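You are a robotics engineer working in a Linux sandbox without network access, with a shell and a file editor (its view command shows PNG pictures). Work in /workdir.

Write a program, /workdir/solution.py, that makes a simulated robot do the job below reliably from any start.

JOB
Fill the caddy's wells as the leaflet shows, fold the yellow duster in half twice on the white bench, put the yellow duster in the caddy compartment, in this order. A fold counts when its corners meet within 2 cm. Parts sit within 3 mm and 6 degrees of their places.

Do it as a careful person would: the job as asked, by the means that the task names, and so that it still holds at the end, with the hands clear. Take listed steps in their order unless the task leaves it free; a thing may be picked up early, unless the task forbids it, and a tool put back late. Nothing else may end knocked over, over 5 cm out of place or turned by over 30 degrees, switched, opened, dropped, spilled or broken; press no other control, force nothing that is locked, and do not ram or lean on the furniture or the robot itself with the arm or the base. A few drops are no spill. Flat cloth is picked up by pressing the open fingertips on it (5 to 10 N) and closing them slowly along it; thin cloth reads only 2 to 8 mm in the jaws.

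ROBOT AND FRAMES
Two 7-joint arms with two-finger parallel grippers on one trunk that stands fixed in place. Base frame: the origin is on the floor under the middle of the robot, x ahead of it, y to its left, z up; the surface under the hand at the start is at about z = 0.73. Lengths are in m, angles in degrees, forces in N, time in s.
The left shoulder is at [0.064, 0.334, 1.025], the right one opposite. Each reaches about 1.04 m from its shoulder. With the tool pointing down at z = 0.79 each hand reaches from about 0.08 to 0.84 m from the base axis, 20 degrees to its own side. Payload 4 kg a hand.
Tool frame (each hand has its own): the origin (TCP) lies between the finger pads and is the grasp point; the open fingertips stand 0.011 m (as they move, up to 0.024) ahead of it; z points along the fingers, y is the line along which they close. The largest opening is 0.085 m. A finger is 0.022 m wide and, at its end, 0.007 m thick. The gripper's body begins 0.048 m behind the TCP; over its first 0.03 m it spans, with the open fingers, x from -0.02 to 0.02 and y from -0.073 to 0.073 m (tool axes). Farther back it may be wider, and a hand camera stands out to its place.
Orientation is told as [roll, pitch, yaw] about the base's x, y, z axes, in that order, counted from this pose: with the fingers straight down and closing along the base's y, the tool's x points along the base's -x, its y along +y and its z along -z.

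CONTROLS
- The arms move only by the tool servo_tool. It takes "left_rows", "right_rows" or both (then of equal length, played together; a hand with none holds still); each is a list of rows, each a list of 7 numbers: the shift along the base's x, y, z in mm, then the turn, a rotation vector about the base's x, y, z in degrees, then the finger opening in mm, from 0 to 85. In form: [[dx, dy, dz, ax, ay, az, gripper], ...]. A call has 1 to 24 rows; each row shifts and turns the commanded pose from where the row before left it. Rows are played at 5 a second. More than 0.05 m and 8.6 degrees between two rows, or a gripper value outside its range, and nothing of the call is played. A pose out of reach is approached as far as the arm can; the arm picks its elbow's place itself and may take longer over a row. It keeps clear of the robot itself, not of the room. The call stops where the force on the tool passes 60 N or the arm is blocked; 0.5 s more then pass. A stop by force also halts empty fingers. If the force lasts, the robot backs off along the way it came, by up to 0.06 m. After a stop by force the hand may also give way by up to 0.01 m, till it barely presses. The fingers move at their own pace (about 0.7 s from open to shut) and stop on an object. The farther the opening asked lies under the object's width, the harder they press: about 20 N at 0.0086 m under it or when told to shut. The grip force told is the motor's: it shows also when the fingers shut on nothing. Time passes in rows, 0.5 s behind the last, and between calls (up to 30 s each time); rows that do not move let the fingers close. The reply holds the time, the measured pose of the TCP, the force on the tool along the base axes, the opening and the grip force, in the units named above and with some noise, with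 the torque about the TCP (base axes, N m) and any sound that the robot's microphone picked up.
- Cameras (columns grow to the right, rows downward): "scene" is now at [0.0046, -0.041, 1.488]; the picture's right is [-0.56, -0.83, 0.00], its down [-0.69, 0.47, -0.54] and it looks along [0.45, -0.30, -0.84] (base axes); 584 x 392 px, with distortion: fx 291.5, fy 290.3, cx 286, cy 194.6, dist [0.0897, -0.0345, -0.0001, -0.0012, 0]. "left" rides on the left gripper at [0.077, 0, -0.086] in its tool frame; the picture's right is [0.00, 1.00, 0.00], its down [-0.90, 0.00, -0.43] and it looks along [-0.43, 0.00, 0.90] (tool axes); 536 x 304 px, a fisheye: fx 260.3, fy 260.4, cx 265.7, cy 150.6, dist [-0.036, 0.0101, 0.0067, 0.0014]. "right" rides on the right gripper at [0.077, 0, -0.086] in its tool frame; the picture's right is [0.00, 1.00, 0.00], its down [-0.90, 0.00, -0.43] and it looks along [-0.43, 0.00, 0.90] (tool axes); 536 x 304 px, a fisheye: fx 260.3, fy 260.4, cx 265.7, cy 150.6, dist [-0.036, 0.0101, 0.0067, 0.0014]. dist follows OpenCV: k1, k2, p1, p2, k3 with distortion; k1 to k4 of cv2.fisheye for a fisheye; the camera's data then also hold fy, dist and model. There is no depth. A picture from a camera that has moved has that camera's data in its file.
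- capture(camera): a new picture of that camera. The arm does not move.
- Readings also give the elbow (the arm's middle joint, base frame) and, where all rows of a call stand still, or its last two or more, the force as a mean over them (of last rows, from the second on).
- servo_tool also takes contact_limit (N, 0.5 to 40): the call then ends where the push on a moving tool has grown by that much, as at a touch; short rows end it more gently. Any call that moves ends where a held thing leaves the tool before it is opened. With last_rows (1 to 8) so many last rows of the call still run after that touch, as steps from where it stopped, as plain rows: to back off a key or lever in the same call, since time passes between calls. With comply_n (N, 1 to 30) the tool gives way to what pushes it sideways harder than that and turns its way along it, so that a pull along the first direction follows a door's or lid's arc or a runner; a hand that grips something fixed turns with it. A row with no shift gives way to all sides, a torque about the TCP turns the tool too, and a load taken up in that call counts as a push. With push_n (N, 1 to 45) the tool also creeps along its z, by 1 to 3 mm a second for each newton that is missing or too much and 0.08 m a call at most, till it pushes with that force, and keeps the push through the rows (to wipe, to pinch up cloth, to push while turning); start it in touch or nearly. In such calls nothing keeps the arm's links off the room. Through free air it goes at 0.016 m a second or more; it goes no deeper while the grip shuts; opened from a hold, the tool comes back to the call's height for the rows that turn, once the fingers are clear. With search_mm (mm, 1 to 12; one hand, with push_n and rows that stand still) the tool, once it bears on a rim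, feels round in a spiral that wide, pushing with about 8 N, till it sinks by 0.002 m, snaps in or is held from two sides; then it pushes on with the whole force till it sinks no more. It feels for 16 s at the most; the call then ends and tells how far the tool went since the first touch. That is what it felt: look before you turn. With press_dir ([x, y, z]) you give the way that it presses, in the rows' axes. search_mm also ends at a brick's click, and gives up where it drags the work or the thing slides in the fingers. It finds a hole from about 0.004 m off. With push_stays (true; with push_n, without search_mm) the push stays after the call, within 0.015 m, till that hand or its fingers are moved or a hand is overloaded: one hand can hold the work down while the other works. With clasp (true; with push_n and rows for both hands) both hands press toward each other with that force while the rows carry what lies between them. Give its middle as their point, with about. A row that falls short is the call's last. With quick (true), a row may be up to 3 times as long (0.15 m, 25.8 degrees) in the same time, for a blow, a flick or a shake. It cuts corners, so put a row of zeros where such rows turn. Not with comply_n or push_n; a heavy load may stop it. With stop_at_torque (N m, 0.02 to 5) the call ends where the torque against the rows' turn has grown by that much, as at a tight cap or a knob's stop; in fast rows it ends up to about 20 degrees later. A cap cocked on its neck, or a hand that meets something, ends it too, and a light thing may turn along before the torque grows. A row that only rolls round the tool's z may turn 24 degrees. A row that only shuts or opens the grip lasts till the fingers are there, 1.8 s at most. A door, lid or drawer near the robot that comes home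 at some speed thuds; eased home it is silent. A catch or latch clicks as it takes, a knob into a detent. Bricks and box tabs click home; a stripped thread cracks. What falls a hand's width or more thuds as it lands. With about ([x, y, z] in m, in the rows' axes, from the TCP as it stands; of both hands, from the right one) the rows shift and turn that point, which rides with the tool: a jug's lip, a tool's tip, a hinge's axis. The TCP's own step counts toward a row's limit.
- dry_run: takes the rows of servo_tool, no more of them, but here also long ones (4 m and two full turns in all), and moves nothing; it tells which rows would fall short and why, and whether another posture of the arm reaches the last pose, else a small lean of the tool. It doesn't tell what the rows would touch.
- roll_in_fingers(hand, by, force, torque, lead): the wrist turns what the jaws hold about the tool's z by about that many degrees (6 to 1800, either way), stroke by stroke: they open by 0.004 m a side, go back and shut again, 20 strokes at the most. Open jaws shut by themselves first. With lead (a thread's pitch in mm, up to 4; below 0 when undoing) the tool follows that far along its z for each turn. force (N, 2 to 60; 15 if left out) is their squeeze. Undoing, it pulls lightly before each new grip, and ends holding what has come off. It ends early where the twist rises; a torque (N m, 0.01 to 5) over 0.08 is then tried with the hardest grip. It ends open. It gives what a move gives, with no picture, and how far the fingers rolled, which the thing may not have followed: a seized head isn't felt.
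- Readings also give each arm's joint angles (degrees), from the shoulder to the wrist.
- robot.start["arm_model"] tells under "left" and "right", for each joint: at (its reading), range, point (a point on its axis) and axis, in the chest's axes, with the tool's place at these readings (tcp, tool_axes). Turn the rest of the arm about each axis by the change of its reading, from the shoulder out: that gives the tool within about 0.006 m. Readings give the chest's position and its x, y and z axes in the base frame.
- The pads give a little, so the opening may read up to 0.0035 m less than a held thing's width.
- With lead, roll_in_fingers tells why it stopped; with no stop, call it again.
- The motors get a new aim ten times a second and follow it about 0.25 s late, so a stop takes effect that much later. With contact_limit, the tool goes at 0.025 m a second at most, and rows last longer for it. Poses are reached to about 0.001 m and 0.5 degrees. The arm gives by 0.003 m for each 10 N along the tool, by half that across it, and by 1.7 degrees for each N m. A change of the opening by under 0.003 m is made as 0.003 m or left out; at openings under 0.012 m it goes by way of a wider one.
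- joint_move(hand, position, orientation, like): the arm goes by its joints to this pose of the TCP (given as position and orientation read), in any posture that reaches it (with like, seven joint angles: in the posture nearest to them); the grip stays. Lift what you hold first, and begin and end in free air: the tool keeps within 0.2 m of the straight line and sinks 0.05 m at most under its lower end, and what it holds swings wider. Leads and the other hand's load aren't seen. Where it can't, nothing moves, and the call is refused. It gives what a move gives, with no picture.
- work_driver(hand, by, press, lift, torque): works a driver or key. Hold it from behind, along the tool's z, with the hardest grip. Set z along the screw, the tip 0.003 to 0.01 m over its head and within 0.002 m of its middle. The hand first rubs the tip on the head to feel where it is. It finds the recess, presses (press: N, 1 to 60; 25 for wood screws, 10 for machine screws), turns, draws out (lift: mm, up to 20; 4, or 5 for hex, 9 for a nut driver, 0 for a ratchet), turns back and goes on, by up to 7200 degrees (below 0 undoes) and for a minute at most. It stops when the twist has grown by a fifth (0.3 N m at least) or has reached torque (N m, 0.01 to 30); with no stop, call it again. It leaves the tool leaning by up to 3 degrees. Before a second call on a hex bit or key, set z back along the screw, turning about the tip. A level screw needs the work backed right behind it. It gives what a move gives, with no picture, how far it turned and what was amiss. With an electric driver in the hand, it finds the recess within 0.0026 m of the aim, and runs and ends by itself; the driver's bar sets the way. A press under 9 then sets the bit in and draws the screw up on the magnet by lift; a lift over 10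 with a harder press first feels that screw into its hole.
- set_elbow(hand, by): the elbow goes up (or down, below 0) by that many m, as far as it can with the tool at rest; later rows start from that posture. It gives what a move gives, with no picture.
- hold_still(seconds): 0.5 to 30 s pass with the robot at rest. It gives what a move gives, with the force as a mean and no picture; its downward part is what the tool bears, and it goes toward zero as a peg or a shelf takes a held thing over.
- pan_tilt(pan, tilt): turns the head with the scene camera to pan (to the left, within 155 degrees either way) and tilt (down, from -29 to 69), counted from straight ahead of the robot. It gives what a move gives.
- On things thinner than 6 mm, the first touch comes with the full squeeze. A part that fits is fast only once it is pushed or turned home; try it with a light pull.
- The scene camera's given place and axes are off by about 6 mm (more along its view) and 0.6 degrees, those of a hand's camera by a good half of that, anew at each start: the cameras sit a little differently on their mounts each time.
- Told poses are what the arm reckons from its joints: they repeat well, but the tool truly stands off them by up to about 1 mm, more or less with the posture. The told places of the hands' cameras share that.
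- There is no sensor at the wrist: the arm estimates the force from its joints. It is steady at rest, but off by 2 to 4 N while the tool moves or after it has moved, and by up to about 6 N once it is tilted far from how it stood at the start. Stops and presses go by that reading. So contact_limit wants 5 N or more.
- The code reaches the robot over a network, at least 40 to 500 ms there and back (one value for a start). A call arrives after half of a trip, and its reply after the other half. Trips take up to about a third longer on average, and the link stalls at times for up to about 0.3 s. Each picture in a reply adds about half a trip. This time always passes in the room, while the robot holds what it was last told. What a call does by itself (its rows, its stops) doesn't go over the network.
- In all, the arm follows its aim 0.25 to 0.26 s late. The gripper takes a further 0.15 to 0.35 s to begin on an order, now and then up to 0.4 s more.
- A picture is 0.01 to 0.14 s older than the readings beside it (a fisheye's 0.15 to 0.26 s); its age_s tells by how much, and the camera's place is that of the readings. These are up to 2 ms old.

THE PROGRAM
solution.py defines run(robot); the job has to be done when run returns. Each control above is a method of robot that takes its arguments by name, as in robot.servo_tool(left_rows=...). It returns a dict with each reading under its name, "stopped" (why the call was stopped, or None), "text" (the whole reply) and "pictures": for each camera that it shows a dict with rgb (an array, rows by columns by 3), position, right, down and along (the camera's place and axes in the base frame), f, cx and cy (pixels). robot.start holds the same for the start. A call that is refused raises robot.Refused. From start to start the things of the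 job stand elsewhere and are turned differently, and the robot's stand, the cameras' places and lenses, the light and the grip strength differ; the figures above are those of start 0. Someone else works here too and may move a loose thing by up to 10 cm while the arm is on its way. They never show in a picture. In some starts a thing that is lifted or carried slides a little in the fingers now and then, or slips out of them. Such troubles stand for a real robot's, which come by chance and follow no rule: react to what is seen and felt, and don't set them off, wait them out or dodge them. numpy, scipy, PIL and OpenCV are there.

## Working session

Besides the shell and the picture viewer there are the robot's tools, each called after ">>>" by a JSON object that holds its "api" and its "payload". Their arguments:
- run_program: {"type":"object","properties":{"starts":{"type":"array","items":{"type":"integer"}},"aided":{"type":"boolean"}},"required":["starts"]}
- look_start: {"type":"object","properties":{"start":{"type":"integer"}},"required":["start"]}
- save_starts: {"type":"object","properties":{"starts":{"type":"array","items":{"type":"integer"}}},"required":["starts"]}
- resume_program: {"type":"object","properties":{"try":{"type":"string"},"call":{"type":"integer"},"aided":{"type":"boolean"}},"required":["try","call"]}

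Start 0 reads:
time: 0.0
left_position: [0.3762, -0.008, 1.0818]
left_orientation: [-0.1, -0.1, 0.1]
left_ft_force: [0.0, 0.0, 0.0]
left_torque: [0.0, 0.0, 0.0]
left_gripper_width: 0.0851
left_gripper_force: 0.0
left_joint angles: [47.7, 20.7, 1.4, 74.2, -0.5, 85.0, 133.6]
left_elbow: [0.1639, 0.224, 1.4179]
right_position: [0.3589, -0.5475, 1.0283]
right_orientation: [0.0, 0.0, 0.0]
right_ft_force: [0.0, 0.0, 0.0]
right_torque: [0.0, 0.0, 0.0]
right_gripper_width: 0.0851
right_gripper_force: 0.1
right_joint angles: [-16.2, 9.9, 24.0, 99.7, -4.3, 71.3, -138.7]
right_elbow: [0.13, -0.357, 1.439]
chest position: [-0.0, -0.0001, 1.0249]
chest axes: [[1.0, 0.0004, 0.0], [-0.0004, 1.0, 0.0], [0.0, 0.0, 1.0]]
head pan, tilt: [-34.1, 57.0]
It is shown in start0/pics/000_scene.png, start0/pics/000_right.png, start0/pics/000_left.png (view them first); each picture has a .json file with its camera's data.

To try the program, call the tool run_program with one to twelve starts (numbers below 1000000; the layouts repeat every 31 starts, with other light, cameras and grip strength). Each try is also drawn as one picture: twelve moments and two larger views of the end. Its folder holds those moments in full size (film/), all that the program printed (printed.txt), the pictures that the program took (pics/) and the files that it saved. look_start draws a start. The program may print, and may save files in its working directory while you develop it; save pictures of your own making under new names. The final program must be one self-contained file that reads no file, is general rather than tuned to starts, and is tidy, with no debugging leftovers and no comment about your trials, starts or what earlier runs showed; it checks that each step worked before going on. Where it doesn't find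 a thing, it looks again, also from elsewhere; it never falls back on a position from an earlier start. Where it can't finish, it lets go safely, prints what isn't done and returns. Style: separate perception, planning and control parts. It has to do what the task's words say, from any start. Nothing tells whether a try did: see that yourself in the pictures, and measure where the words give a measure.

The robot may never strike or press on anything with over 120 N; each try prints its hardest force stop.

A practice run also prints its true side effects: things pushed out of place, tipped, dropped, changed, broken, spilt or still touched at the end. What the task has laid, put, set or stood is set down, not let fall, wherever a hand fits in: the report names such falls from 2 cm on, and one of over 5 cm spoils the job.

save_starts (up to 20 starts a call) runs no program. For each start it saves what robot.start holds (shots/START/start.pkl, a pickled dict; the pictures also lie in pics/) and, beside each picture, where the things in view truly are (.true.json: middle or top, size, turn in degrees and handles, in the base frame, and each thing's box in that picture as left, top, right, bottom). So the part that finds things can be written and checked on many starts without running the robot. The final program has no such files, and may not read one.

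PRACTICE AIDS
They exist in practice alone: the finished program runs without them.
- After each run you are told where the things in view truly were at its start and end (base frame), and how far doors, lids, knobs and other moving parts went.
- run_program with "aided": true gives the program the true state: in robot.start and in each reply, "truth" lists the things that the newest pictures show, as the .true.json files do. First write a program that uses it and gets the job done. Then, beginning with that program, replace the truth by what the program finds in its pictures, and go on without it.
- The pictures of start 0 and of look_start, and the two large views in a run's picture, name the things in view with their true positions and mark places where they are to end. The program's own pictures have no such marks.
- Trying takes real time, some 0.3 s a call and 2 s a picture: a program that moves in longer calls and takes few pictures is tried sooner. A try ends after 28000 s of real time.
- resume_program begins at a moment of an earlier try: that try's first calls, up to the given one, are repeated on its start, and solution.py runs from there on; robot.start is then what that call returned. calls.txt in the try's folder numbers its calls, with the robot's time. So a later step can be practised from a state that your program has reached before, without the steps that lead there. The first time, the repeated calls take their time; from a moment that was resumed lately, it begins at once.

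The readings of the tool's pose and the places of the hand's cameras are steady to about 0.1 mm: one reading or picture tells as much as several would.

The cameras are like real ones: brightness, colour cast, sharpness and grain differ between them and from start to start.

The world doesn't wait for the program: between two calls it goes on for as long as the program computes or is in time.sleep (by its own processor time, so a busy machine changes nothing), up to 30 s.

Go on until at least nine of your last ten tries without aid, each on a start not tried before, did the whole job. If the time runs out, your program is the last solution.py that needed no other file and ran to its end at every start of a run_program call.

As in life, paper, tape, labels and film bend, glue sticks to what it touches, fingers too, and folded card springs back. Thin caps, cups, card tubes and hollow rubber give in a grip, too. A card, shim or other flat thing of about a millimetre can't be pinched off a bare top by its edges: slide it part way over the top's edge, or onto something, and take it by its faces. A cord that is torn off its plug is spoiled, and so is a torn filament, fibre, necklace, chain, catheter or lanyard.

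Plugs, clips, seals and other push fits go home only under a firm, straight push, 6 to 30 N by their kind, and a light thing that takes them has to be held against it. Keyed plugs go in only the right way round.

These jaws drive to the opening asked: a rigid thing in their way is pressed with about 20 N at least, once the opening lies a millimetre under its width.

```bash
cd /workdir; ls -laR . | head -50; cat start0/pics/*.json; nproc; free -g; python3 -c "import cv2, numpy, scipy, sys; print(cv2.__version__, numpy.__version__, scipy.__version__, sys.version)"
```

```text
.:
total 16
drwxr-xr-x  4 agent agent 4096 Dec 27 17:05 .
drwxr-xr-x 22 root  root  4096 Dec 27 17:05 ..
drwxr-xr-x  2 agent agent 4096 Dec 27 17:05 pics
drwxr-xr-x  3 agent agent 4096 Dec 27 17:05 start0

./pics:
total 8
drwxr-xr-x 2 agent agent 4096 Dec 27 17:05 .
drwxr-xr-x 4 agent agent 4096 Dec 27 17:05 ..

./start0:
total 12
drwxr-xr-x 3 agent agent 4096 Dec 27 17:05 .
drwxr-xr-x 4 agent agent 4096 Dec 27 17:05 ..
drwxr-xr-x 2 agent agent 4096 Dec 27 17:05 pics

./start0/pics:
total 832
drwxr-xr-x 2 agent agent   4096 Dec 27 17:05 .
drwxr-xr-x 3 agent agent   4096 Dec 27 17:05 ..
-rw-r--r-- 1 agent agent    272 Jan  1  1970 000_left.json
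-rw-r--r-- 1 agent agent 266959 Jan  1  1970 000_left.png
-rw-r--r-- 1 agent agent    271 Jan  1  1970 000_right.json
-rw-r--r-- 1 agent agent 222592 Jan  1  1970 000_right.png
-rw-r--r-- 1 agent agent    277 Jan  1  1970 000_scene.json
-rw-r--r-- 1 agent agent 332724 Jan  1  1970 000_scene.png
{"position": [0.2992, -0.0075, 1.1679], "right": [-0.0011, 1.0, -0.0011], "down": [0.9019, 0.0015, 0.4319], "along": [0.4319, -0.0005, -0.902], "f": 260.3, "cx": 265.7, "cy": 150.6, "fy": 260.4, "dist": [-0.036, 0.0101, 0.0067, 0.0014], "model": "fisheye", "age_s": 0.212}{"position": [0.2815, -0.5478, 1.1135], "right": [0.0001, 1.0, 0.0016], "down": [0.9021, -0.0008, 0.4315], "along": [0.4315, 0.0014, -0.9021], "f": 260.3, "cx": 265.7, "cy": 150.6, "fy": 260.4, "dist": [-0.036, 0.0101, 0.0067, 0.0014], "model": "fisheye", "age_s": 0.257}{"position": [0.0046, -0.041, 1.488], "right": [-0.5604, -0.8282, 0.0], "down": [-0.6948, 0.4702, -0.5442], "along": [0.4507, -0.305, -0.8389], "f": 291.5, "cx": 286.0, "cy": 194.6, "fy": 290.3, "dist": [0.0897, -0.0345, -0.0001, -0.0012, 0], "model": "radial", "age_s": 0.051}2
               total        used        free      shared  buff/cache   available
Mem:               3           0           3           0           0           3
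Swap:              0           0           0
4.12.0 2.3.5 1.16.1 3.13.15 (main, Aug  5 2026, 12:25:43) [GCC 15.3.0]
```

View /workdir/start0/pics/000_scene.png

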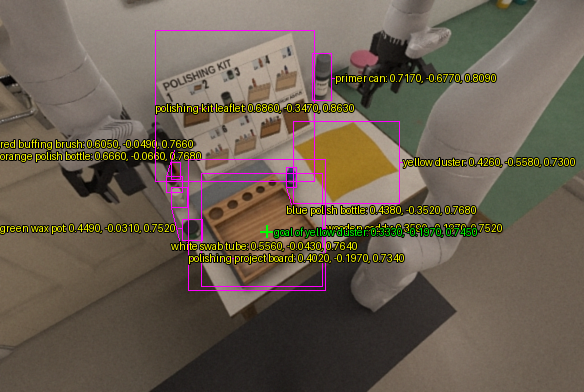

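View /workdir/start0/pics/000_right.png

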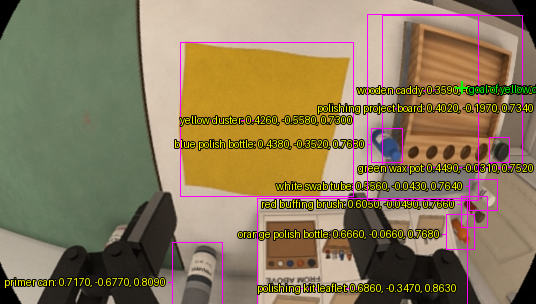

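View /workdir/start0/pics/000_left.png

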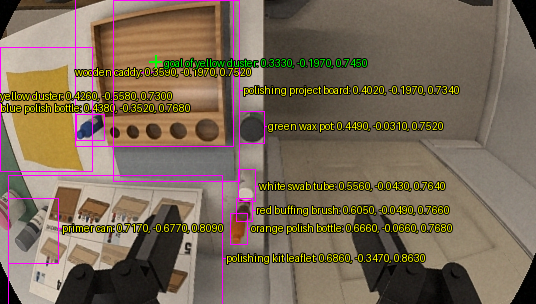

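>>> {"api": "save_starts", "payload": {"starts": [0,1,2,3,4,5,6,7,8,9,10,11,12,13,14,15]}}

```text
shots/0: start.pkl, pics/000_scene.true.json, pics/000_right.true.json, pics/000_left.true.json
shots/1: start.pkl, pics/000_scene.true.json, pics/000_right.true.json, pics/000_left.true.json
shots/2: start.pkl, pics/000_scene.true.json, pics/000_right.true.json, pics/000_left.true.json
shots/3: start.pkl, pics/000_scene.true.json, pics/000_right.true.json, pics/000_left.true.json
shots/4: start.pkl, pics/000_scene.true.json, pics/000_right.true.json, pics/000_left.true.json
shots/5: start.pkl, pics/000_scene.true.json, pics/000_right.true.json, pics/000_left.true.json
shots/6: start.pkl, pics/000_scene.true.json, pics/000_right.true.json, pics/000_left.true.json
shots/7: start.pkl, pics/000_scene.true.json, pics/000_right.true.json, pics/000_left.true.json
shots/8: start.pkl, pics/000_scene.true.json, pics/000_right.true.json, pics/000_left.true.json
shots/9: start.pkl, pics/000_scene.true.json, pics/000_right.true.json, pics/000_left.true.json
shots/10: start.pkl, pics/000_scene.true.json, pics/000_right.true.json, pics/000_left.true.json
shots/11: start.pkl, pics/000_scene.true.json, pics/000_right.true.json, pics/000_left.true.json
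shots/12: start.pkl, pics/000_scene.true.json, pics/000_right.true.json, pics/000_left.true.json
shots/13: start.pkl, pics/000_scene.true.json, pics/000_right.true.json, pics/000_left.true.json
shots/14: start.pkl, pics/000_scene.true.json, pics/000_right.true.json, pics/000_left.true.json
shots/15: start.pkl, pics/000_scene.true.json, pics/000_right.true.json, pics/000_left.true.json
```

```bash
cd /workdir; ls shots/0/pics; cat shots/0/pics/000_scene.true.json; echo; python3 -c "
import pickle
d=pickle.load(open('shots/0/start.pkl','rb'))
for k,v in d.items():
    if k=='pictures':
        for c,p in v.items(): print(c,{a:(b.shape if hasattr(b,'shape') and b.ndim>1 else b) for a,b in p.items()})
    else: print(k,':',v)
"
```

```text
000_left.json
000_left.png
000_left.true.json
000_right.json
000_right.png
000_right.true.json
000_scene.json
000_scene.png
000_scene.true.json
{"time_s": 0.0, "things": [{"name": "wooden caddy", "centre": [0.359, -0.197, 0.752], "size": [0.24, 0.24, 0.026], "yaw": -90.0, "tilt": 0, "foot_top_z": [0.739, 0.765], "box": [201, 173, 322, 286]}, {"name": "green wax pot", "centre": [0.449, -0.031, 0.752], "size": [0.041, 0.041, 0.044], "yaw": -7.0, "tilt": 0, "foot_top_z": [0.73, 0.773], "box": [182, 219, 202, 240]}, {"name": "orange polish bottle", "centre": [0.666, -0.066, 0.768], "size": [0.03, 0.03, 0.076], "yaw": 56.0, "tilt": 0, "foot_top_z": [0.73, 0.806], "box": [171, 162, 180, 179]}, {"name": "blue polish bottle", "centre": [0.438, -0.352, 0.768], "size": [0.03, 0.03, 0.076], "yaw": -85.0, "tilt": 0, "foot_top_z": [0.73, 0.806], "box": [286, 167, 296, 187]}, {"name": "white swab tube", "centre": [0.556, -0.043, 0.764], "size": [0.027, 0.027, 0.069], "yaw": -9.0, "tilt": 0, "foot_top_z": [0.73, 0.799], "box": [171, 187, 187, 207]}, {"name":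 "red buffing brush", "centre": [0.605, -0.049, 0.766], "size": [0.026, 0.026, 0.072], "yaw": -137.0, "tilt": 0, "foot_top_z": [0.73, 0.802], "box": [166, 176, 182, 192]}, {"name": "yellow duster", "centre": [0.426, -0.558, 0.73], "corners": [[0.285, -0.665, 0.731], [0.535, -0.692, 0.731], [0.559, -0.444, 0.731], [0.309, -0.417, 0.731]], "top_z": 0.731, "own_corners": [[0.309, -0.417, 0.731], [0.285, -0.665, 0.731], [0.535, -0.692, 0.731], [0.559, -0.444, 0.731]], "lies_open": 1.0, "box": [293, 121, 399, 203]}, {"name": "white bench", "top": [0.497, -0.377, 0.73], "size": [0.71, 0.58], "yaw": -90.0}, {"name": "caddy compartment", "top": [0.333, -0.197, 0.745], "size": [0.222, 0.17], "yaw": -90.0}, {"name": "polishing project board", "centre": [0.402, -0.197, 0.734], "size": [0.26, 0.33, 0.009], "yaw": -90.0, "tilt": 0, "foot_top_z": [0.73, 0.739], "box": [188, 159, 325, 290]}, {"name": "polishing kit leaflet", "centre": [0.686, -0.347, 0.863], "size": [0.42, 0.193, 0.265], "yaw": -90.0, "tilt": 0, "foot_top_z": [0.73, 0.995], "box": [155, 30, 314, 181]}, {"name": "primer can", "centre": [0.717, -0.677, 0.809], "size": [0.052, 0.052, 0.158], "yaw": -105.0, "tilt": 0, "foot_top_z": [0.73, 0.888], "box": [312, 53, 331, 100]}]}
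stopped : None
text : time: 0.0
left_position: [0.3762, -0.008, 1.0818]
left_orientation: [-0.1, -0.1, 0.1]
left_ft_force: [0.0, 0.0, 0.0]
left_torque: [0.0, 0.0, 0.0]
left_gripper_width: 0.0851
left_gripper_force: 0.0
left_joint angles: [47.7, 20.7, 1.4, 74.2, -0.5, 85.0, 133.6]
left_elbow: [0.1639, 0.224, 1.4179]
right_position: [0.3589, -0.5475, 1.0283]
right_orientation: [0.0, 0.0, 0.0]
right_ft_force: [0.0, 0.0, 0.0]
right_torque: [0.0, 0.0, 0.0]
right_gripper_width: 0.0851
right_gripper_force: 0.1
right_joint angles: [-16.2, 9.9, 24.0, 99.7, -4.3, 71.3, -138.7]
right_elbow: [0.13, -0.357, 1.439]
chest position: [-0.0, -0.0001, 1.0249]
chest axes: [[1.0, 0.0004, 0.0], [-0.0004, 1.0, 0.0], [0.0, 0.0, 1.0]]
head pan, tilt: [-34.1, 57.0]
time : 0.0
left_position : [0.3762, -0.008, 1.0818]
left_orientation : [-0.1, -0.1, 0.1]
left_ft_force : [0.0, 0.0, 0.0]
left_torque : [0.0, 0.0, 0.0]
left_gripper_width : 0.0851
left_gripper_force : 0.0
left_joint angles : [47.7, 20.7, 1.4, 74.2, -0.5, 85.0, 133.6]
left_elbow : [0.1639, 0.224, 1.4179]
right_position : [0.3589, -0.5475, 1.0283]
right_orientation : [0.0, 0.0, 0.0]
right_ft_force : [0.0, 0.0, 0.0]
right_torque : [0.0, 0.0, 0.0]
right_gripper_width : 0.0851
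right_gripper_force : 0.1
right_joint angles : [-16.2, 9.9, 24.0, 99.7, -4.3, 71.3, -138.7]
right_elbow : [0.13, -0.357, 1.439]
chest position : [-0.0, -0.0001, 1.0249]
chest axes : [[1.0, 0.0004, 0.0], [-0.0004, 1.0, 0.0], [0.0, 0.0, 1.0]]
head pan, tilt : [-34.1, 57.0]
scene {'position': array([ 0.0046, -0.041 ,  1.488 ]), 'right': array([-0.5604, -0.8282,  0.    ]), 'down': array([-0.6948,  0.4702, -0.5442]), 'along': array([ 0.4507, -0.305 , -0.8389]), 'f': 291.5, 'cx': 286.0, 'cy': 194.6, 'fy': 290.3, 'dist': array([ 0.0897, -0.0345, -0.0001, -0.0012,  0.    ]), 'model': 'radial', 'age_s': 0.051, 'rgb': (392, 584, 3)}
right {'position': array([ 0.2815, -0.5478,  1.1135]), 'right': array([1.0e-04, 1.0e+00, 1.6e-03]), 'down': array([ 9.021e-01, -8.000e-04,  4.315e-01]), 'along': array([ 0.4315,  0.0014, -0.9021]), 'f': 260.3, 'cx': 265.7, 'cy': 150.6, 'fy': 260.4, 'dist': array([-0.036 ,  0.0101,  0.0067,  0.0014]), 'model': 'fisheye', 'age_s': 0.257, 'rgb': (304, 536, 3)}
left {'position': array([ 0.2992, -0.0075,  1.1679]), 'right': array([-0.0011,  1.    , -0.0011]), 'down': array([0.9019, 0.0015, 0.4319]), 'along': array([ 4.319e-01, -5.000e-04, -9.020e-01]), 'f': 260.3, 'cx': 265.7, 'cy': 150.6, 'fy': 260.4, 'dist': array([-0.036 ,  0.0101,  0.0067,  0.0014]), 'model': 'fisheye', 'age_s': 0.212, 'rgb': (304, 536, 3)}
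arm_model : {'left': {'at': [47.68, 20.71, 1.44, 74.23, -0.54, 84.96, 133.62], 'range': [[-175.0, 175.0], [-126.0, 126.0], [-175.0, 175.0], [2.0, 145.0], [-175.0, 175.0], [-117.0, 117.0], [-175.0, 175.0]], 'point': [[0.06, 0.33, -0.1284], [0.064, 0.3336, 0.0], [0.1188, 0.2829, 0.1968], [0.1643, 0.2235, 0.3935], [0.3031, 0.069, 0.3756], [0.3759, -0.0074, 0.3665], [0.376, -0.0079, 0.199]], 'axis': [[0.0, 0.0, -1.0], [0.7394, 0.6733, 0.0], [0.2381, -0.2615, 0.9354], [0.7234, 0.6904, 0.0089], [0.6884, -0.7202, -0.0859], [0.7229, 0.691, -0.0005], [0.001, -0.0018, -1.0]], 'slides': [False, False, False, False, False, False, False], 'tcp': [0.3761, -0.0081, 0.057], 'tool_axes': [[-1.0, -0.0015, -0.001], [-0.0015, 1.0, -0.0018], [0.001, -0.0018, -1.0]]}, 'right': {'at': [-16.24, 9.88, 24.0, 99.69, -4.29, 71.3, -138.7], 'range': [[-175.0, 175.0], [-126.0, 126.0], [-175.0, 175.0], [2.0, 145.0], [-175.0, 175.0], [-117.0, 117.0], [-175.0, 175.0]], 'point': [[0.06, -0.33, -0.1284], [0.0585, -0.3352, 0.0], [0.0914, -0.3514, 0.2073], [0.1301, -0.3566, 0.4141], [0.2826, -0.482, 0.3468], [0.3581, -0.548, 0.3129], [0.3584, -0.5478, 0.1454]], 'axis': [[0.0, 0.0, 1.0], [0.2796, 0.9601, 0.0], [-0.1648, 0.048, -0.9852], [0.6401, 0.7651, -0.0698], [-0.712, 0.6249, 0.3204], [0.6599, 0.7514, 0.001], [-0.0009, -0.0006, 1.0]], 'slides': [False, False, False, False, False, False, False], 'tcp': [0.3585, -0.5477, 0.0034], 'tool_axes': [[-1.0, -0.0001, -0.0009], [-0.0001, 1.0, 0.0006], [0.0009, 0.0006, -1.0]]}}
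```

```bash
cd /workdir; mkdir -p tmp; cat > tmp/mont.py <<'E'
import sys,cv2,numpy as np
def mont(files,out,cols=2,scale=1.0):
    ims=[cv2.imread(f) if isinstance(f,str) else f for f in files]
    ims=[cv2.resize(i,None,fx=scale,fy=scale,interpolation=cv2.INTER_CUBIC) for i in ims]
    h=max(i.shape[0] for i in ims);w=max(i.shape[1] for i in ims)
    rows=(len(ims)+cols-1)//cols
    M=np.zeros((rows*h,cols*w,3),np.uint8)
    for k,i in enumerate(ims):
        r,c=divmod(k,cols);M[r*h:r*h+i.shape[0],c*w:c*w+i.shape[1]]=i
    cv2.imwrite(out,M)
if __name__=='__main__':
    mont(sys.argv[4:],sys.argv[1],int(sys.argv[2]),float(sys.argv[3]))
E
python3 tmp/mont.py tmp/a.png 1 2.5 shots/0/pics/000_scene.png;  python3 tmp/mont.py tmp/b.png 1 2.3 shots/0/pics/000_left.png shots/0/pics/000_right.png; python3 tmp/mont.py tmp/c.png 3 1 shots/{1..9}/pics/000_scene.png
```

```text
(no output)
```

View /workdir/tmp/a.png

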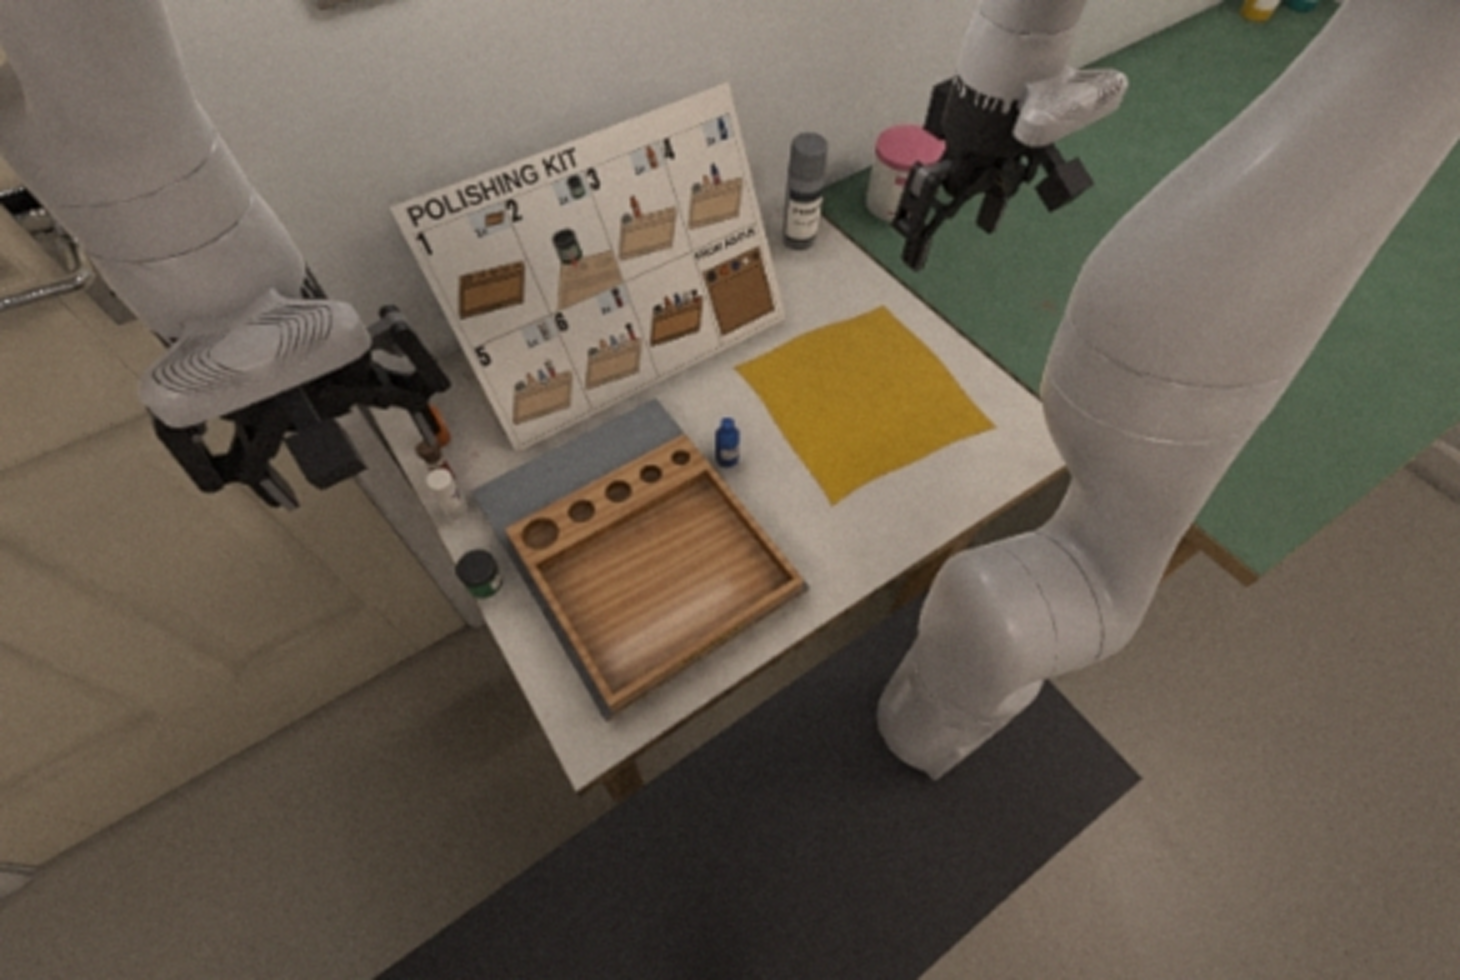

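View /workdir/tmp/b.png

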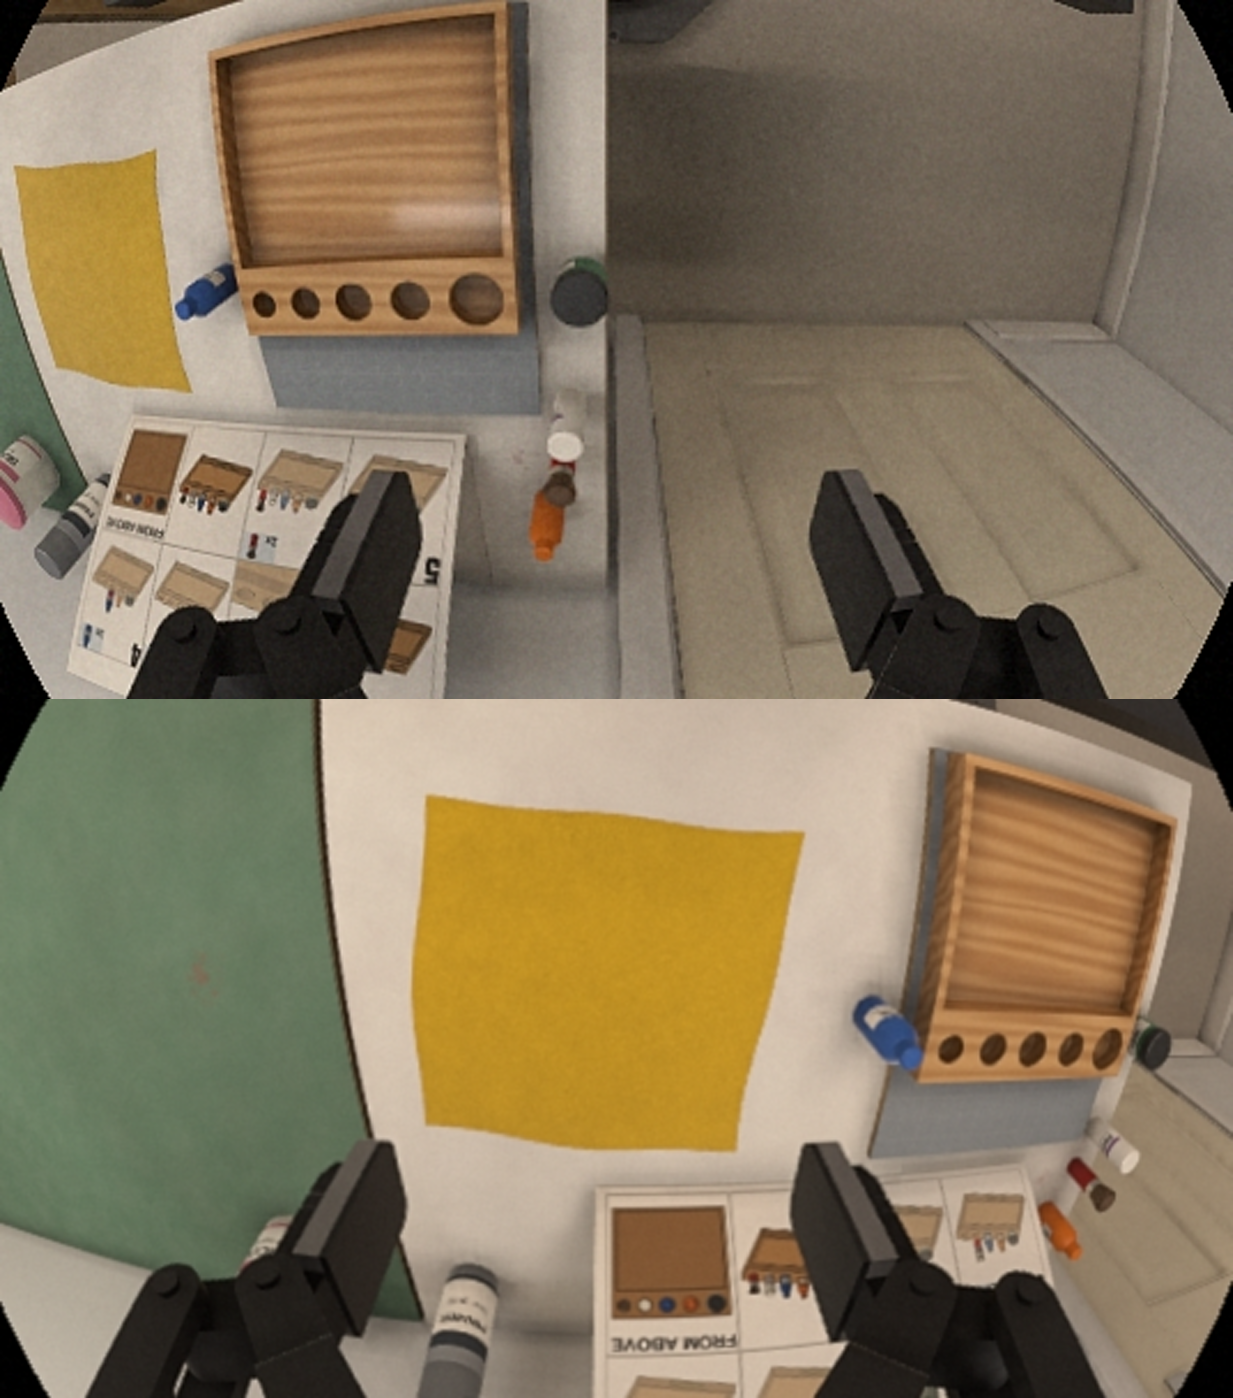

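View /workdir/tmp/c.png

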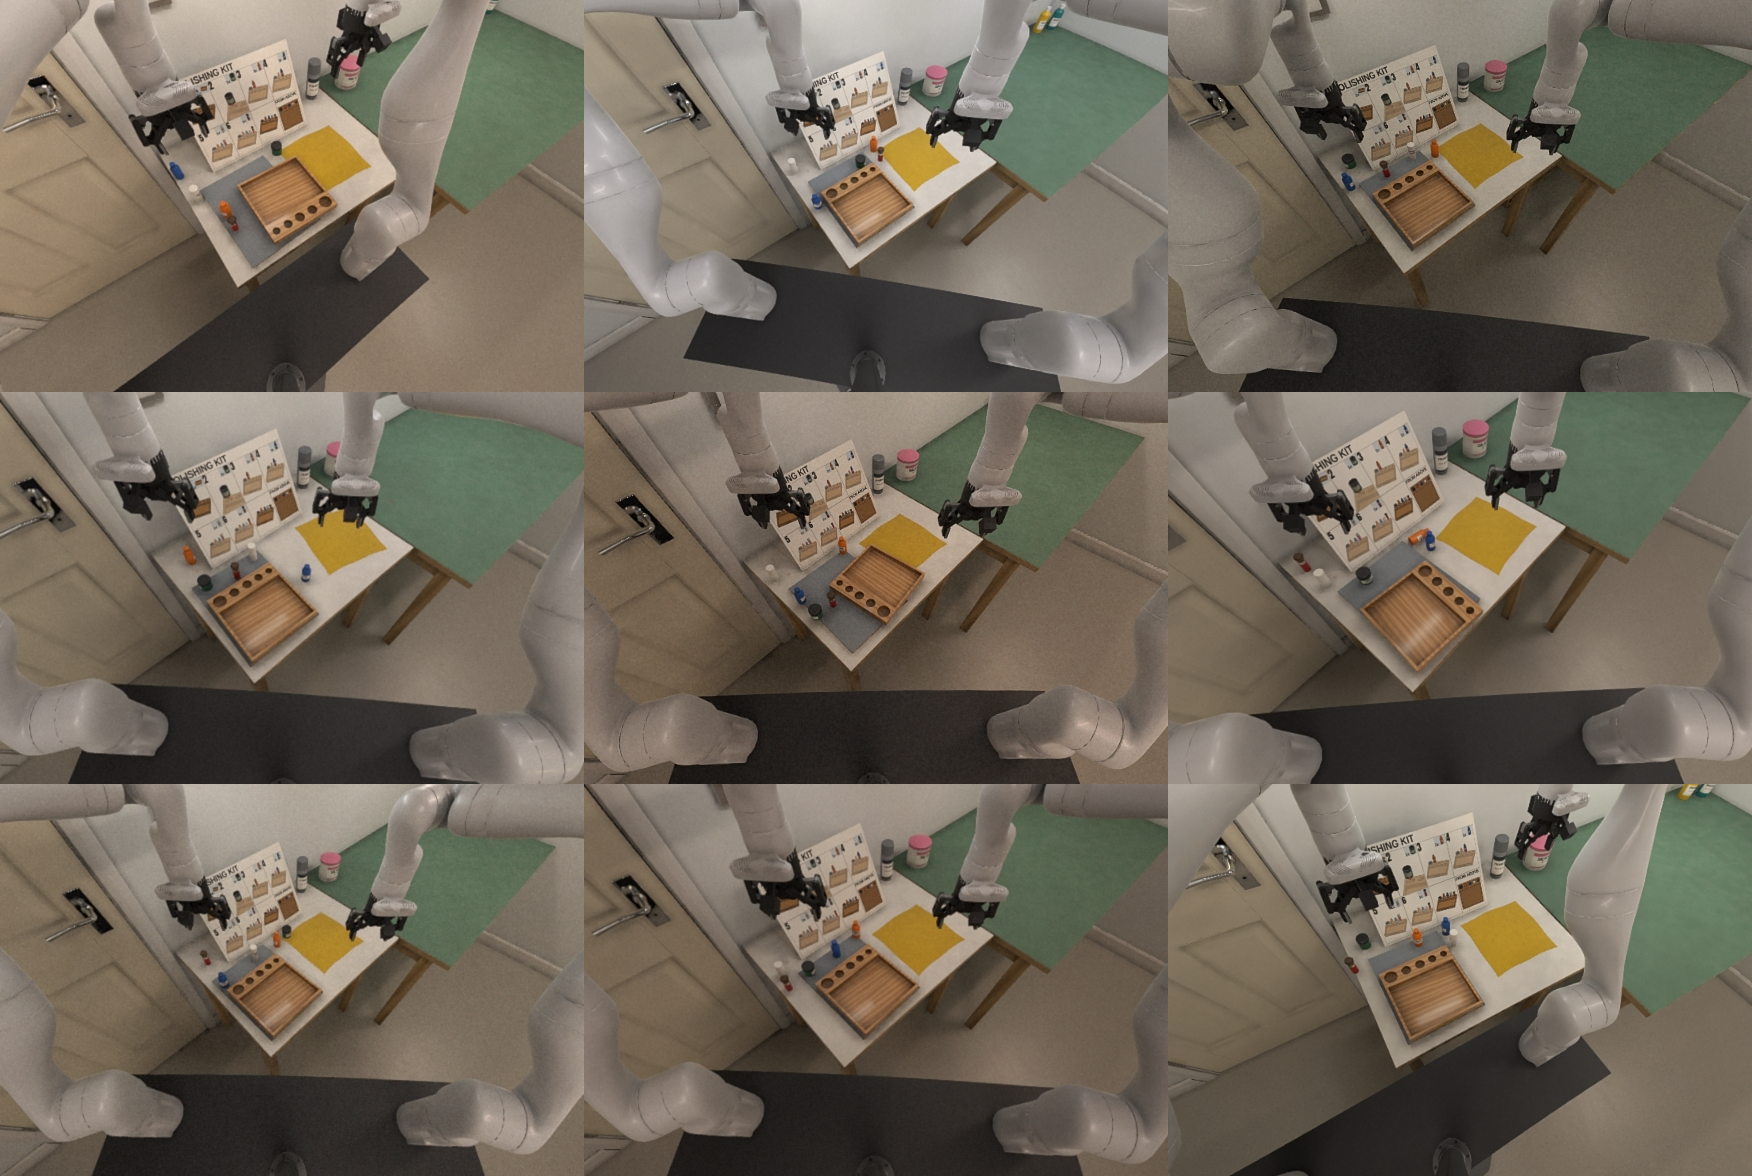

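```bash
cd /workdir; cat > tmp/tab.py <<'E'
import json,sys,pickle,glob,os
import numpy as np
def truth(s):
    T={}
    for c in ('scene','left','right'):
        f=f'shots/{s}/pics/000_{c}.true.json'
        if os.path.exists(f):
            for t in json.load(open(f))['things']: T.setdefault(t['name'],t)
    return T
if __name__=='__main__':
  for s in map(int,sys.argv[1:]):
    T=truth(s); d=pickle.load(open(f'shots/{s}/start.pkl','rb'))
    print('---',s,d['left_position'],d['left_orientation'],d['right_position'],d['right_orientation'],d['head pan, tilt'])
    for n,t in sorted(T.items()):
        if 'duster' in n: print('  ',n,t['centre'],[c[:2] for c in t['own_corners']],t['top_z'],t['lies_open'])
        else: print('  ',n,t.get('centre',t.get('top')),t['size'],t['yaw'],t.get('tilt'),{k:v for k,v in t.items() if k not in('name','centre','top','size','yaw','tilt','box','foot_top_z')} or '')
E
python3 tmp/tab.py 1 2 5 6 9
```

```text
--- 1 [0.4523, -0.0829, 1.0553] [0.0, 0.0, 0.0] [0.4454, -0.5564, 1.0521] [0.0, 0.0, 0.0] [-35.0, 58.7]
   blue polish bottle [0.642, -0.033, 0.768] [0.03, 0.03, 0.076] 83.0 0 
   caddy compartment [0.378, -0.288, 0.745] [0.222, 0.17] 88.0 None Traceback (most recent call last):
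  File "/workdir/tmp/tab.py", line 16, in <module>
    else: print('  ',n,t.get('centre',t.get('top')),t['size'],t['yaw'],t.get('tilt'),{k:v for k,v in t.items() if k not in('name','centre','top','size','yaw','tilt','box','foot_top_z')} or '')
                                                    ~^^^^^^^^
KeyError: 'size'
```

```bash
cd /workdir; sed -i "s/t\['size'\],t\['yaw'\]/t.get('size'),t.get('yaw')/" tmp/tab.py; python3 tmp/tab.py 1 2 5 6 9
```

```text
--- 1 [0.4523, -0.0829, 1.0553] [0.0, 0.0, 0.0] [0.4454, -0.5564, 1.0521] [0.0, 0.0, 0.0] [-35.0, 58.7]
   blue polish bottle [0.642, -0.033, 0.768] [0.03, 0.03, 0.076] 83.0 0 
   caddy compartment [0.378, -0.288, 0.745] [0.222, 0.17] 88.0 None 
   door lever [0.822, 0.161, 1.021] None None None {'handles': [[0.744, 0.192, 1.022]], 'moves': 'turns', 'axis': [-1.0, 0.0, 0.0], 'pivot': [0.802, 0.122, 1.02], 'now': -0.0, 'shut_open': [0.0, 40.0]}
   green wax pot [0.541, -0.376, 0.752] [0.041, 0.041, 0.044] 41.0 2 
   light switch rocker [0.784, -0.2, 1.193] None None None {'handles': [[0.784, -0.2, 1.173]], 'moves': 'turns', 'axis': [0.0, -1.0, 0.0], 'pivot': [0.785, -0.2, 1.193], 'now': 7.0, 'shut_open': [-7.0, 7.0]}
   orange polish bottle [0.411, -0.096, 0.777] [0.03, 0.03, 0.076] -179.0 0 
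   polishing kit leaflet [0.686, -0.347, 0.863] [0.42, 0.193, 0.265] -90.0 0 
   polishing project board [0.385, -0.198, 0.734] [0.26, 0.33, 0.009] -88.0 0 
   primer can [0.717, -0.677, 0.809] [0.052, 0.052, 0.158] -105.0 0 
   red buffing brush [0.354, -0.093, 0.775] [0.026, 0.026, 0.072] -44.0 0 
   white bench [0.497, -0.377, 0.73] [0.71, 0.58] -90.0 None 
   white swab tube [0.521, -0.048, 0.764] [0.027, 0.027, 0.069] -32.0 0 
   wooden caddy [0.352, -0.287, 0.752] [0.24, 0.24, 0.026] 88.0 0 
   yellow duster [0.419, -0.504, 0.73] [[0.291, -0.373], [0.286, -0.622], [0.539, -0.629], [0.543, -0.38]] 0.731 1.0
--- 2 [0.484, 0.2489, 1.0] [0.0, -0.2, 0.0] [0.4393, -0.1343, 1.0607] [-0.1, 0.1, 0.0] [8.7, 58.4]
   blue polish bottle [0.387, 0.252, 0.768] [0.03, 0.03, 0.076] -53.0 0 
   caddy compartment [0.41, 0.061, 0.745] [0.222, 0.17] -45.0 None 
   door lever [0.503, 0.66, 1.021] None None None {'handles': [[0.426, 0.626, 1.022]], 'moves': 'turns', 'axis': [-0.71, -0.71, 0.0], 'pivot': [0.516, 0.618, 1.02], 'now': -0.0, 'shut_open': [0.0, 40.0]}
   green wax pot [0.595, 0.13, 0.761] [0.041, 0.041, 0.044] 44.0 0 
   orange polish bottle [0.691, 0.091, 0.769] [0.03, 0.03, 0.076] 111.0 2 
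   polishing kit leaflet [0.766, 0.204, 0.863] [0.42, 0.193, 0.265] -45.0 0 
   polishing project board [0.459, 0.11, 0.734] [0.26, 0.33, 0.009] -45.0 0 
   red buffing brush [0.641, 0.055, 0.766] [0.026, 0.026, 0.072] 117.0 0 
   white bench [0.653, 0.049, 0.73] [0.71, 0.58] -45.0 None 
   white swab tube [0.528, 0.381, 0.764] [0.027, 0.027, 0.069] 61.0 0 
   wooden caddy [0.429, 0.079, 0.752] [0.24, 0.24, 0.026] -45.0 0 
   yellow duster [0.687, -0.095, 0.73] [[0.504, -0.093], [0.678, -0.273], [0.861, -0.099], [0.688, 0.08]] 0.731 1.0
--- 5 [0.5001, 0.2135, 1.0444] [0.0, -0.1, 0.0] [0.4871, -0.2418, 1.0167] [0.0, 0.0, -0.1] [-1.1, 56.6]
   blue polish bottle [0.454, 0.232, 0.777] [0.03, 0.03, 0.076] -1.0 0 
   caddy compartment [0.545, -0.043, 0.745] [0.222, 0.17] 52.0 None 
   door lever [0.538, 0.625, 1.021] None None None {'handles': [[0.461, 0.591, 1.022]], 'moves': 'turns', 'axis': [-0.71, -0.71, 0.0], 'pivot': [0.552, 0.583, 1.02], 'now': -0.0, 'shut_open': [0.0, 40.0]}
   green wax pot [0.4, 0.176, 0.761] [0.041, 0.041, 0.044] -137.0 0 
   light switch rocker [0.766, 0.342, 1.193] None None None {'handles': [[0.767, 0.343, 1.173]], 'moves': 'turns', 'axis': [0.71, -0.71, 0.0], 'pivot': [0.767, 0.343, 1.193], 'now': 7.0, 'shut_open': [-7.0, 7.0]}
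   orange polish bottle [0.674, 0.102, 0.777] [0.03, 0.03, 0.076] -123.0 0 
   polishing kit leaflet [0.801, 0.169, 0.863] [0.42, 0.193, 0.265] -45.0 0 
   polishing project board [0.479, 0.078, 0.734] [0.26, 0.33, 0.009] -46.0 0 
   red buffing brush [0.437, 0.125, 0.775] [0.026, 0.026, 0.072] -113.0 0 
   white bench [0.689, 0.014, 0.73] [0.71, 0.58] -45.0 None 
   white swab tube [0.554, 0.341, 0.764] [0.027, 0.027, 0.069] 157.0 0 
   wooden caddy [0.524, -0.027, 0.752] [0.24, 0.24, 0.026] 52.0 0 
   yellow duster [0.723, -0.131, 0.73] [[0.54, -0.129], [0.713, -0.308], [0.897, -0.135], [0.723, 0.045]] 0.731 1.0
--- 6 [0.4794, 0.255, 1.0052] [-0.1, 0.0, 0.0] [0.5164, -0.1684, 1.0211] [0.1, -0.1, 0.0] [-4.4, 58.9]
   blue polish bottle [0.637, 0.041, 0.768] [0.03, 0.03, 0.076] -30.0 0 
   caddy compartment [0.378, 0.089, 0.745] [0.222, 0.17] -139.0 None 
   door lever [0.503, 0.66, 1.021] None None None {'handles': [[0.426, 0.626, 1.022]], 'moves': 'turns', 'axis': [-0.71, -0.71, 0.0], 'pivot': [0.516, 0.618, 1.02], 'now': -0.0, 'shut_open': [0.0, 40.0]}
   green wax pot [0.518, 0.237, 0.761] [0.041, 0.041, 0.044] -45.0 0 
   orange polish bottle [0.68, 0.077, 0.744] [0.03, 0.03, 0.076] 38.0 90 
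   polishing kit leaflet [0.766, 0.204, 0.863] [0.42, 0.193, 0.265] -45.0 0 
   polishing project board [0.459, 0.11, 0.734] [0.26, 0.33, 0.009] -45.0 0 
   red buffing brush [0.574, 0.421, 0.766] [0.026, 0.026, 0.072] 15.0 0 
   white bench [0.653, 0.049, 0.73] [0.71, 0.58] -45.0 None 
   white swab tube [0.513, 0.354, 0.764] [0.027, 0.027, 0.069] 151.0 0 
   wooden caddy [0.395, 0.069, 0.752] [0.24, 0.24, 0.026] -139.0 0 
   yellow duster [0.696, -0.146, 0.73] [[0.514, -0.165], [0.707, -0.323], [0.869, -0.13], [0.676, 0.027]] 0.731 1.0
--- 9 [0.454, -0.0706, 1.0488] [0.0, 0.0, 0.0] [0.494, -0.5679, 0.9964] [0.0, 0.0, 0.0] [-28.7, 60.8]
   blue polish bottle [0.548, -0.304, 0.768] [0.03, 0.03, 0.076] 176.0 0 
   caddy compartment [0.333, -0.147, 0.745] [0.222, 0.17] -90.0 None 
   green wax pot [0.631, -0.03, 0.752] [0.041, 0.041, 0.044] 121.0 0 
   orange polish bottle [0.544, -0.193, 0.777] [0.03, 0.03, 0.076] -107.0 0 
   polishing kit leaflet [0.686, -0.297, 0.863] [0.42, 0.193, 0.265] -90.0 0 
   polishing project board [0.402, -0.147, 0.734] [0.26, 0.33, 0.009] -90.0 0 
   primer can [0.717, -0.627, 0.809] [0.052, 0.052, 0.158] -105.0 0 
   red buffing brush [0.547, 0.034, 0.766] [0.026, 0.026, 0.072] 18.0 0 
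   silicone tub [0.697, -0.807, 0.78] [0.1, 0.1, 0.1] -76.0 0 
   white bench [0.497, -0.327, 0.73] [0.71, 0.58] -90.0 None 
   white swab tube [0.49, -0.303, 0.764] [0.027, 0.027, 0.069] 134.0 0 
   wooden caddy [0.359, -0.147, 0.752] [0.24, 0.24, 0.026] -90.0 0 
   yellow duster [0.434, -0.493, 0.73] [[0.301, -0.368], [0.306, -0.617], [0.558, -0.614], [0.553, -0.365]] 0.731 1.0
```

>>> {"api": "save_starts", "payload": {"starts": [16,17,18,19,20,21,22,23,24,25,26,27,28,29,30]}}

```text
shots/16: start.pkl, pics/000_scene.true.json, pics/000_right.true.json, pics/000_left.true.json
shots/17: start.pkl, pics/000_scene.true.json, pics/000_right.true.json, pics/000_left.true.json
shots/18: start.pkl, pics/000_scene.true.json, pics/000_right.true.json, pics/000_left.true.json
shots/19: start.pkl, pics/000_scene.true.json, pics/000_right.true.json, pics/000_left.true.json
shots/20: start.pkl, pics/000_scene.true.json, pics/000_right.true.json, pics/000_left.true.json
shots/21: start.pkl, pics/000_scene.true.json, pics/000_right.true.json, pics/000_left.true.json
shots/22: start.pkl, pics/000_scene.true.json, pics/000_right.true.json, pics/000_left.true.json
shots/23: start.pkl, pics/000_scene.true.json, pics/000_right.true.json, pics/000_left.true.json
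shots/24: start.pkl, pics/000_scene.true.json, pics/000_right.true.json, pics/000_left.true.json
shots/25: start.pkl, pics/000_scene.true.json, pics/000_right.true.json, pics/000_left.true.json
shots/26: start.pkl, pics/000_scene.true.json, pics/000_right.true.json, pics/000_left.true.json
shots/27: start.pkl, pics/000_scene.true.json, pics/000_right.true.json, pics/000_left.true.json
shots/28: start.pkl, pics/000_scene.true.json, pics/000_right.true.json, pics/000_left.true.json
shots/29: start.pkl, pics/000_scene.true.json, pics/000_right.true.json, pics/000_left.true.json
shots/30: start.pkl, pics/000_scene.true.json, pics/000_right.true.json, pics/000_left.true.json
```

>>> {"api": "look_start", "payload": {"start": 6}}

```text
time: 0.0
left_position: [0.4794, 0.255, 1.0052]
left_orientation: [-0.1, 0.0, 0.0]
left_ft_force: [0.0, 0.0, 0.0]
left_torque: [0.0, 0.0, 0.0]
left_gripper_width: 0.0851
left_gripper_force: 0.0
left_joint angles: [-10.1, 20.7, -27.9, 91.5, 10.1, 70.3, 160.3]
left_elbow: [0.2031, 0.3622, 1.4191]
right_position: [0.5164, -0.1684, 1.0211]
right_orientation: [0.1, -0.1, 0.0]
right_ft_force: [0.0, 0.0, 0.0]
right_torque: [0.0, 0.0, 0.0]
right_gripper_width: 0.0851
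right_gripper_force: 0.2
right_joint angles: [-6.9, 31.7, -45.0, 77.6, 22.2, 79.5, 142.3]
right_elbow: [0.2752, -0.3629, 1.3851]
chest position: [-0.0002, -0.0001, 1.0247]
chest axes: [[1.0, 0.0, 0.0], [0.0, 1.0, 0.0], [0.0, 0.0, 1.0]]
head pan, tilt: [-4.4, 58.9]
pictures: runs/003_start6/pics/000_scene.png, runs/003_start6/pics/000_right.png, runs/003_start6/pics/000_left.png
```

```bash
cd /workdir; cat > tmp/plan.py <<'E'
import sys; sys.path.insert(0,'tmp')
from tab import truth
import numpy as np,cv2,pickle
from mont import mont
col={'green wax pot':(0,120,0),'orange polish bottle':(0,120,255),'blue polish bottle':(255,0,0),'white swab tube':(255,255,255),'red buffing brush':(0,0,200),'primer can':(90,90,90),'silicone tub':(200,100,255)}
ims=[]
for s in range(31):
    T=truth(s); d=pickle.load(open(f'shots/{s}/start.pkl','rb'))
    b=T['white bench']; by=np.radians(b['yaw']+90); R=np.array([[np.cos(by),np.sin(by)],[-np.sin(by),np.cos(by)]])
    im=np.full((440,440,3),170,np.uint8); S=450
    def P(p):
        q=R@(np.array(p[:2])-b['top'][:2]); return (int(220-q[1]*S),int(160-q[0]*S))
    def box(t,c,th=1):
        ce=np.array(t.get('centre',t.get('top'))[:2]);a=np.radians(t['yaw']);u=np.array([np.cos(a),np.sin(a)]);v=np.array([-u[1],u[0]])
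        pts=[P(ce+u*i*t['size'][0]/2+v*j*t['size'][1]/2) for i,j in((1,1),(1,-1),(-1,-1),(-1,1))]
        cv2.polylines(im,[np.array(pts)],True,c,th)
    box(b,(255,255,255),2);box(T['polishing project board'],(120,90,60));box(T['wooden caddy'],(20,70,140),2);box(T['caddy compartment'],(20,70,140));box(T['polishing kit leaflet'],(0,0,0))
    cv2.polylines(im,[np.array([P(c) for c in T['yellow duster']['own_corners']])],True,(0,220,255),2)
    ti=[]
    for n,c in col.items():
        if n in T:
            t=T[n]; cv2.circle(im,P(t['centre']),int(t['size'][0]/2*S),c,-1)
            if t['tilt']>10:
                cv2.circle(im,P(t['centre']),int(.04*S),c,1);ti.append(n.split()[0]+str(t['tilt']))
        elif n not in('primer can','silicone tub'): ti.append('missing '+n)
    for y in(.334,0,-.334): cv2.circle(im,P([0.064 if y else 0,y]),5,(0,0,0),-1)
    cv2.putText(im,f"{s} yaw{b['yaw']} {b['top'][:2]}",(3,395),0,.5,(0,0,0),1);cv2.putText(im,' '.join(ti),(3,415),0,.5,(0,0,0),1)
    ims.append(im)
    print(s,b['top'],b['yaw'],'caddy',T['wooden caddy']['centre'],T['wooden caddy']['yaw'],T['wooden caddy']['tilt'],ti,[(n.split()[0],T[n]['tilt']) for n in list(col)[:5] if n in T and 0<T[n]['tilt']<=10], T['yellow duster']['lies_open'],T['yellow duster']['top_z'],sorted(set(T)-set(col)-{'white bench','wooden caddy','caddy compartment','polishing kit leaflet','polishing project board','yellow duster'}))
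mont(ims[:16],'tmp/a.png',4);mont(ims[16:],'tmp/b.png',4)
E
python3 tmp/plan.py
```

```text
0 [0.497, -0.377, 0.73] -90.0 caddy [0.359, -0.197, 0.752] -90.0 0 [] [] 1.0 0.731 []
1 [0.497, -0.377, 0.73] -90.0 caddy [0.352, -0.287, 0.752] 88.0 0 [] [('green', 2)] 1.0 0.731 ['door lever', 'light switch rocker']
2 [0.653, 0.049, 0.73] -45.0 caddy [0.429, 0.079, 0.752] -45.0 0 [] [('orange', 2)] 1.0 0.731 ['door lever']
3 [0.724, 0.12, 0.73] -45.0 caddy [0.499, 0.15, 0.752] -45.0 0 [] [] 1.0 0.731 ['door lever', 'light switch rocker']
4 [0.653, 0.049, 0.73] -45.0 caddy [0.402, 0.099, 0.752] -47.0 0 [] [] 1.0 0.731 ['door lever', 'light switch rocker']
5 [0.689, 0.014, 0.73] -45.0 caddy [0.524, -0.027, 0.752] 52.0 0 [] [] 1.0 0.731 ['door lever', 'light switch rocker']
6 [0.653, 0.049, 0.73] -45.0 caddy [0.395, 0.069, 0.752] -139.0 0 ['orange90'] [] 1.0 0.731 ['door lever']
7 [0.689, 0.014, 0.73] -45.0 caddy [0.445, 0.058, 0.752] -44.0 0 [] [('green', 1)] 1.0 0.731 ['door lever']
8 [0.653, 0.049, 0.73] -45.0 caddy [0.442, 0.046, 0.752] -43.0 0 [] [] 1.0 0.731 []
9 [0.497, -0.327, 0.73] -90.0 caddy [0.359, -0.147, 0.752] -90.0 0 [] [] 1.0 0.731 []
10 [0.689, 0.085, 0.73] -45.0 caddy [0.483, 0.09, 0.752] 137.0 0 [] [] 1.0 0.731 ['light switch rocker']
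11 [0.689, 0.014, 0.73] -45.0 caddy [0.47, 0.041, 0.752] -47.0 0 [] [] 1.0 0.731 ['door lever']
12 [0.497, -0.377, 0.73] -90.0 caddy [0.361, -0.156, 0.752] -86.0 0 [] [] 1.0 0.731 ['door lever']
13 [0.689, -0.057, 0.73] -45.0 caddy [0.457, -0.042, 0.752] -37.0 0 [] [] 1.0 0.731 ['door lever']Traceback (most recent call last):
  File "/workdir/tmp/plan.py", line 17, in <module>
    box(b,(255,255,255),2);box(T['polishing project board'],(120,90,60));box(T['wooden caddy'],(20,70,140),2);box(T['caddy compartment'],(20,70,140));box(T['polishing kit leaflet'],(0,0,0))
                                                                                                                                                          ~^^^^^^^^^^^^^^^^^^^^^^^^^
KeyError: 'polishing kit leaflet'
```

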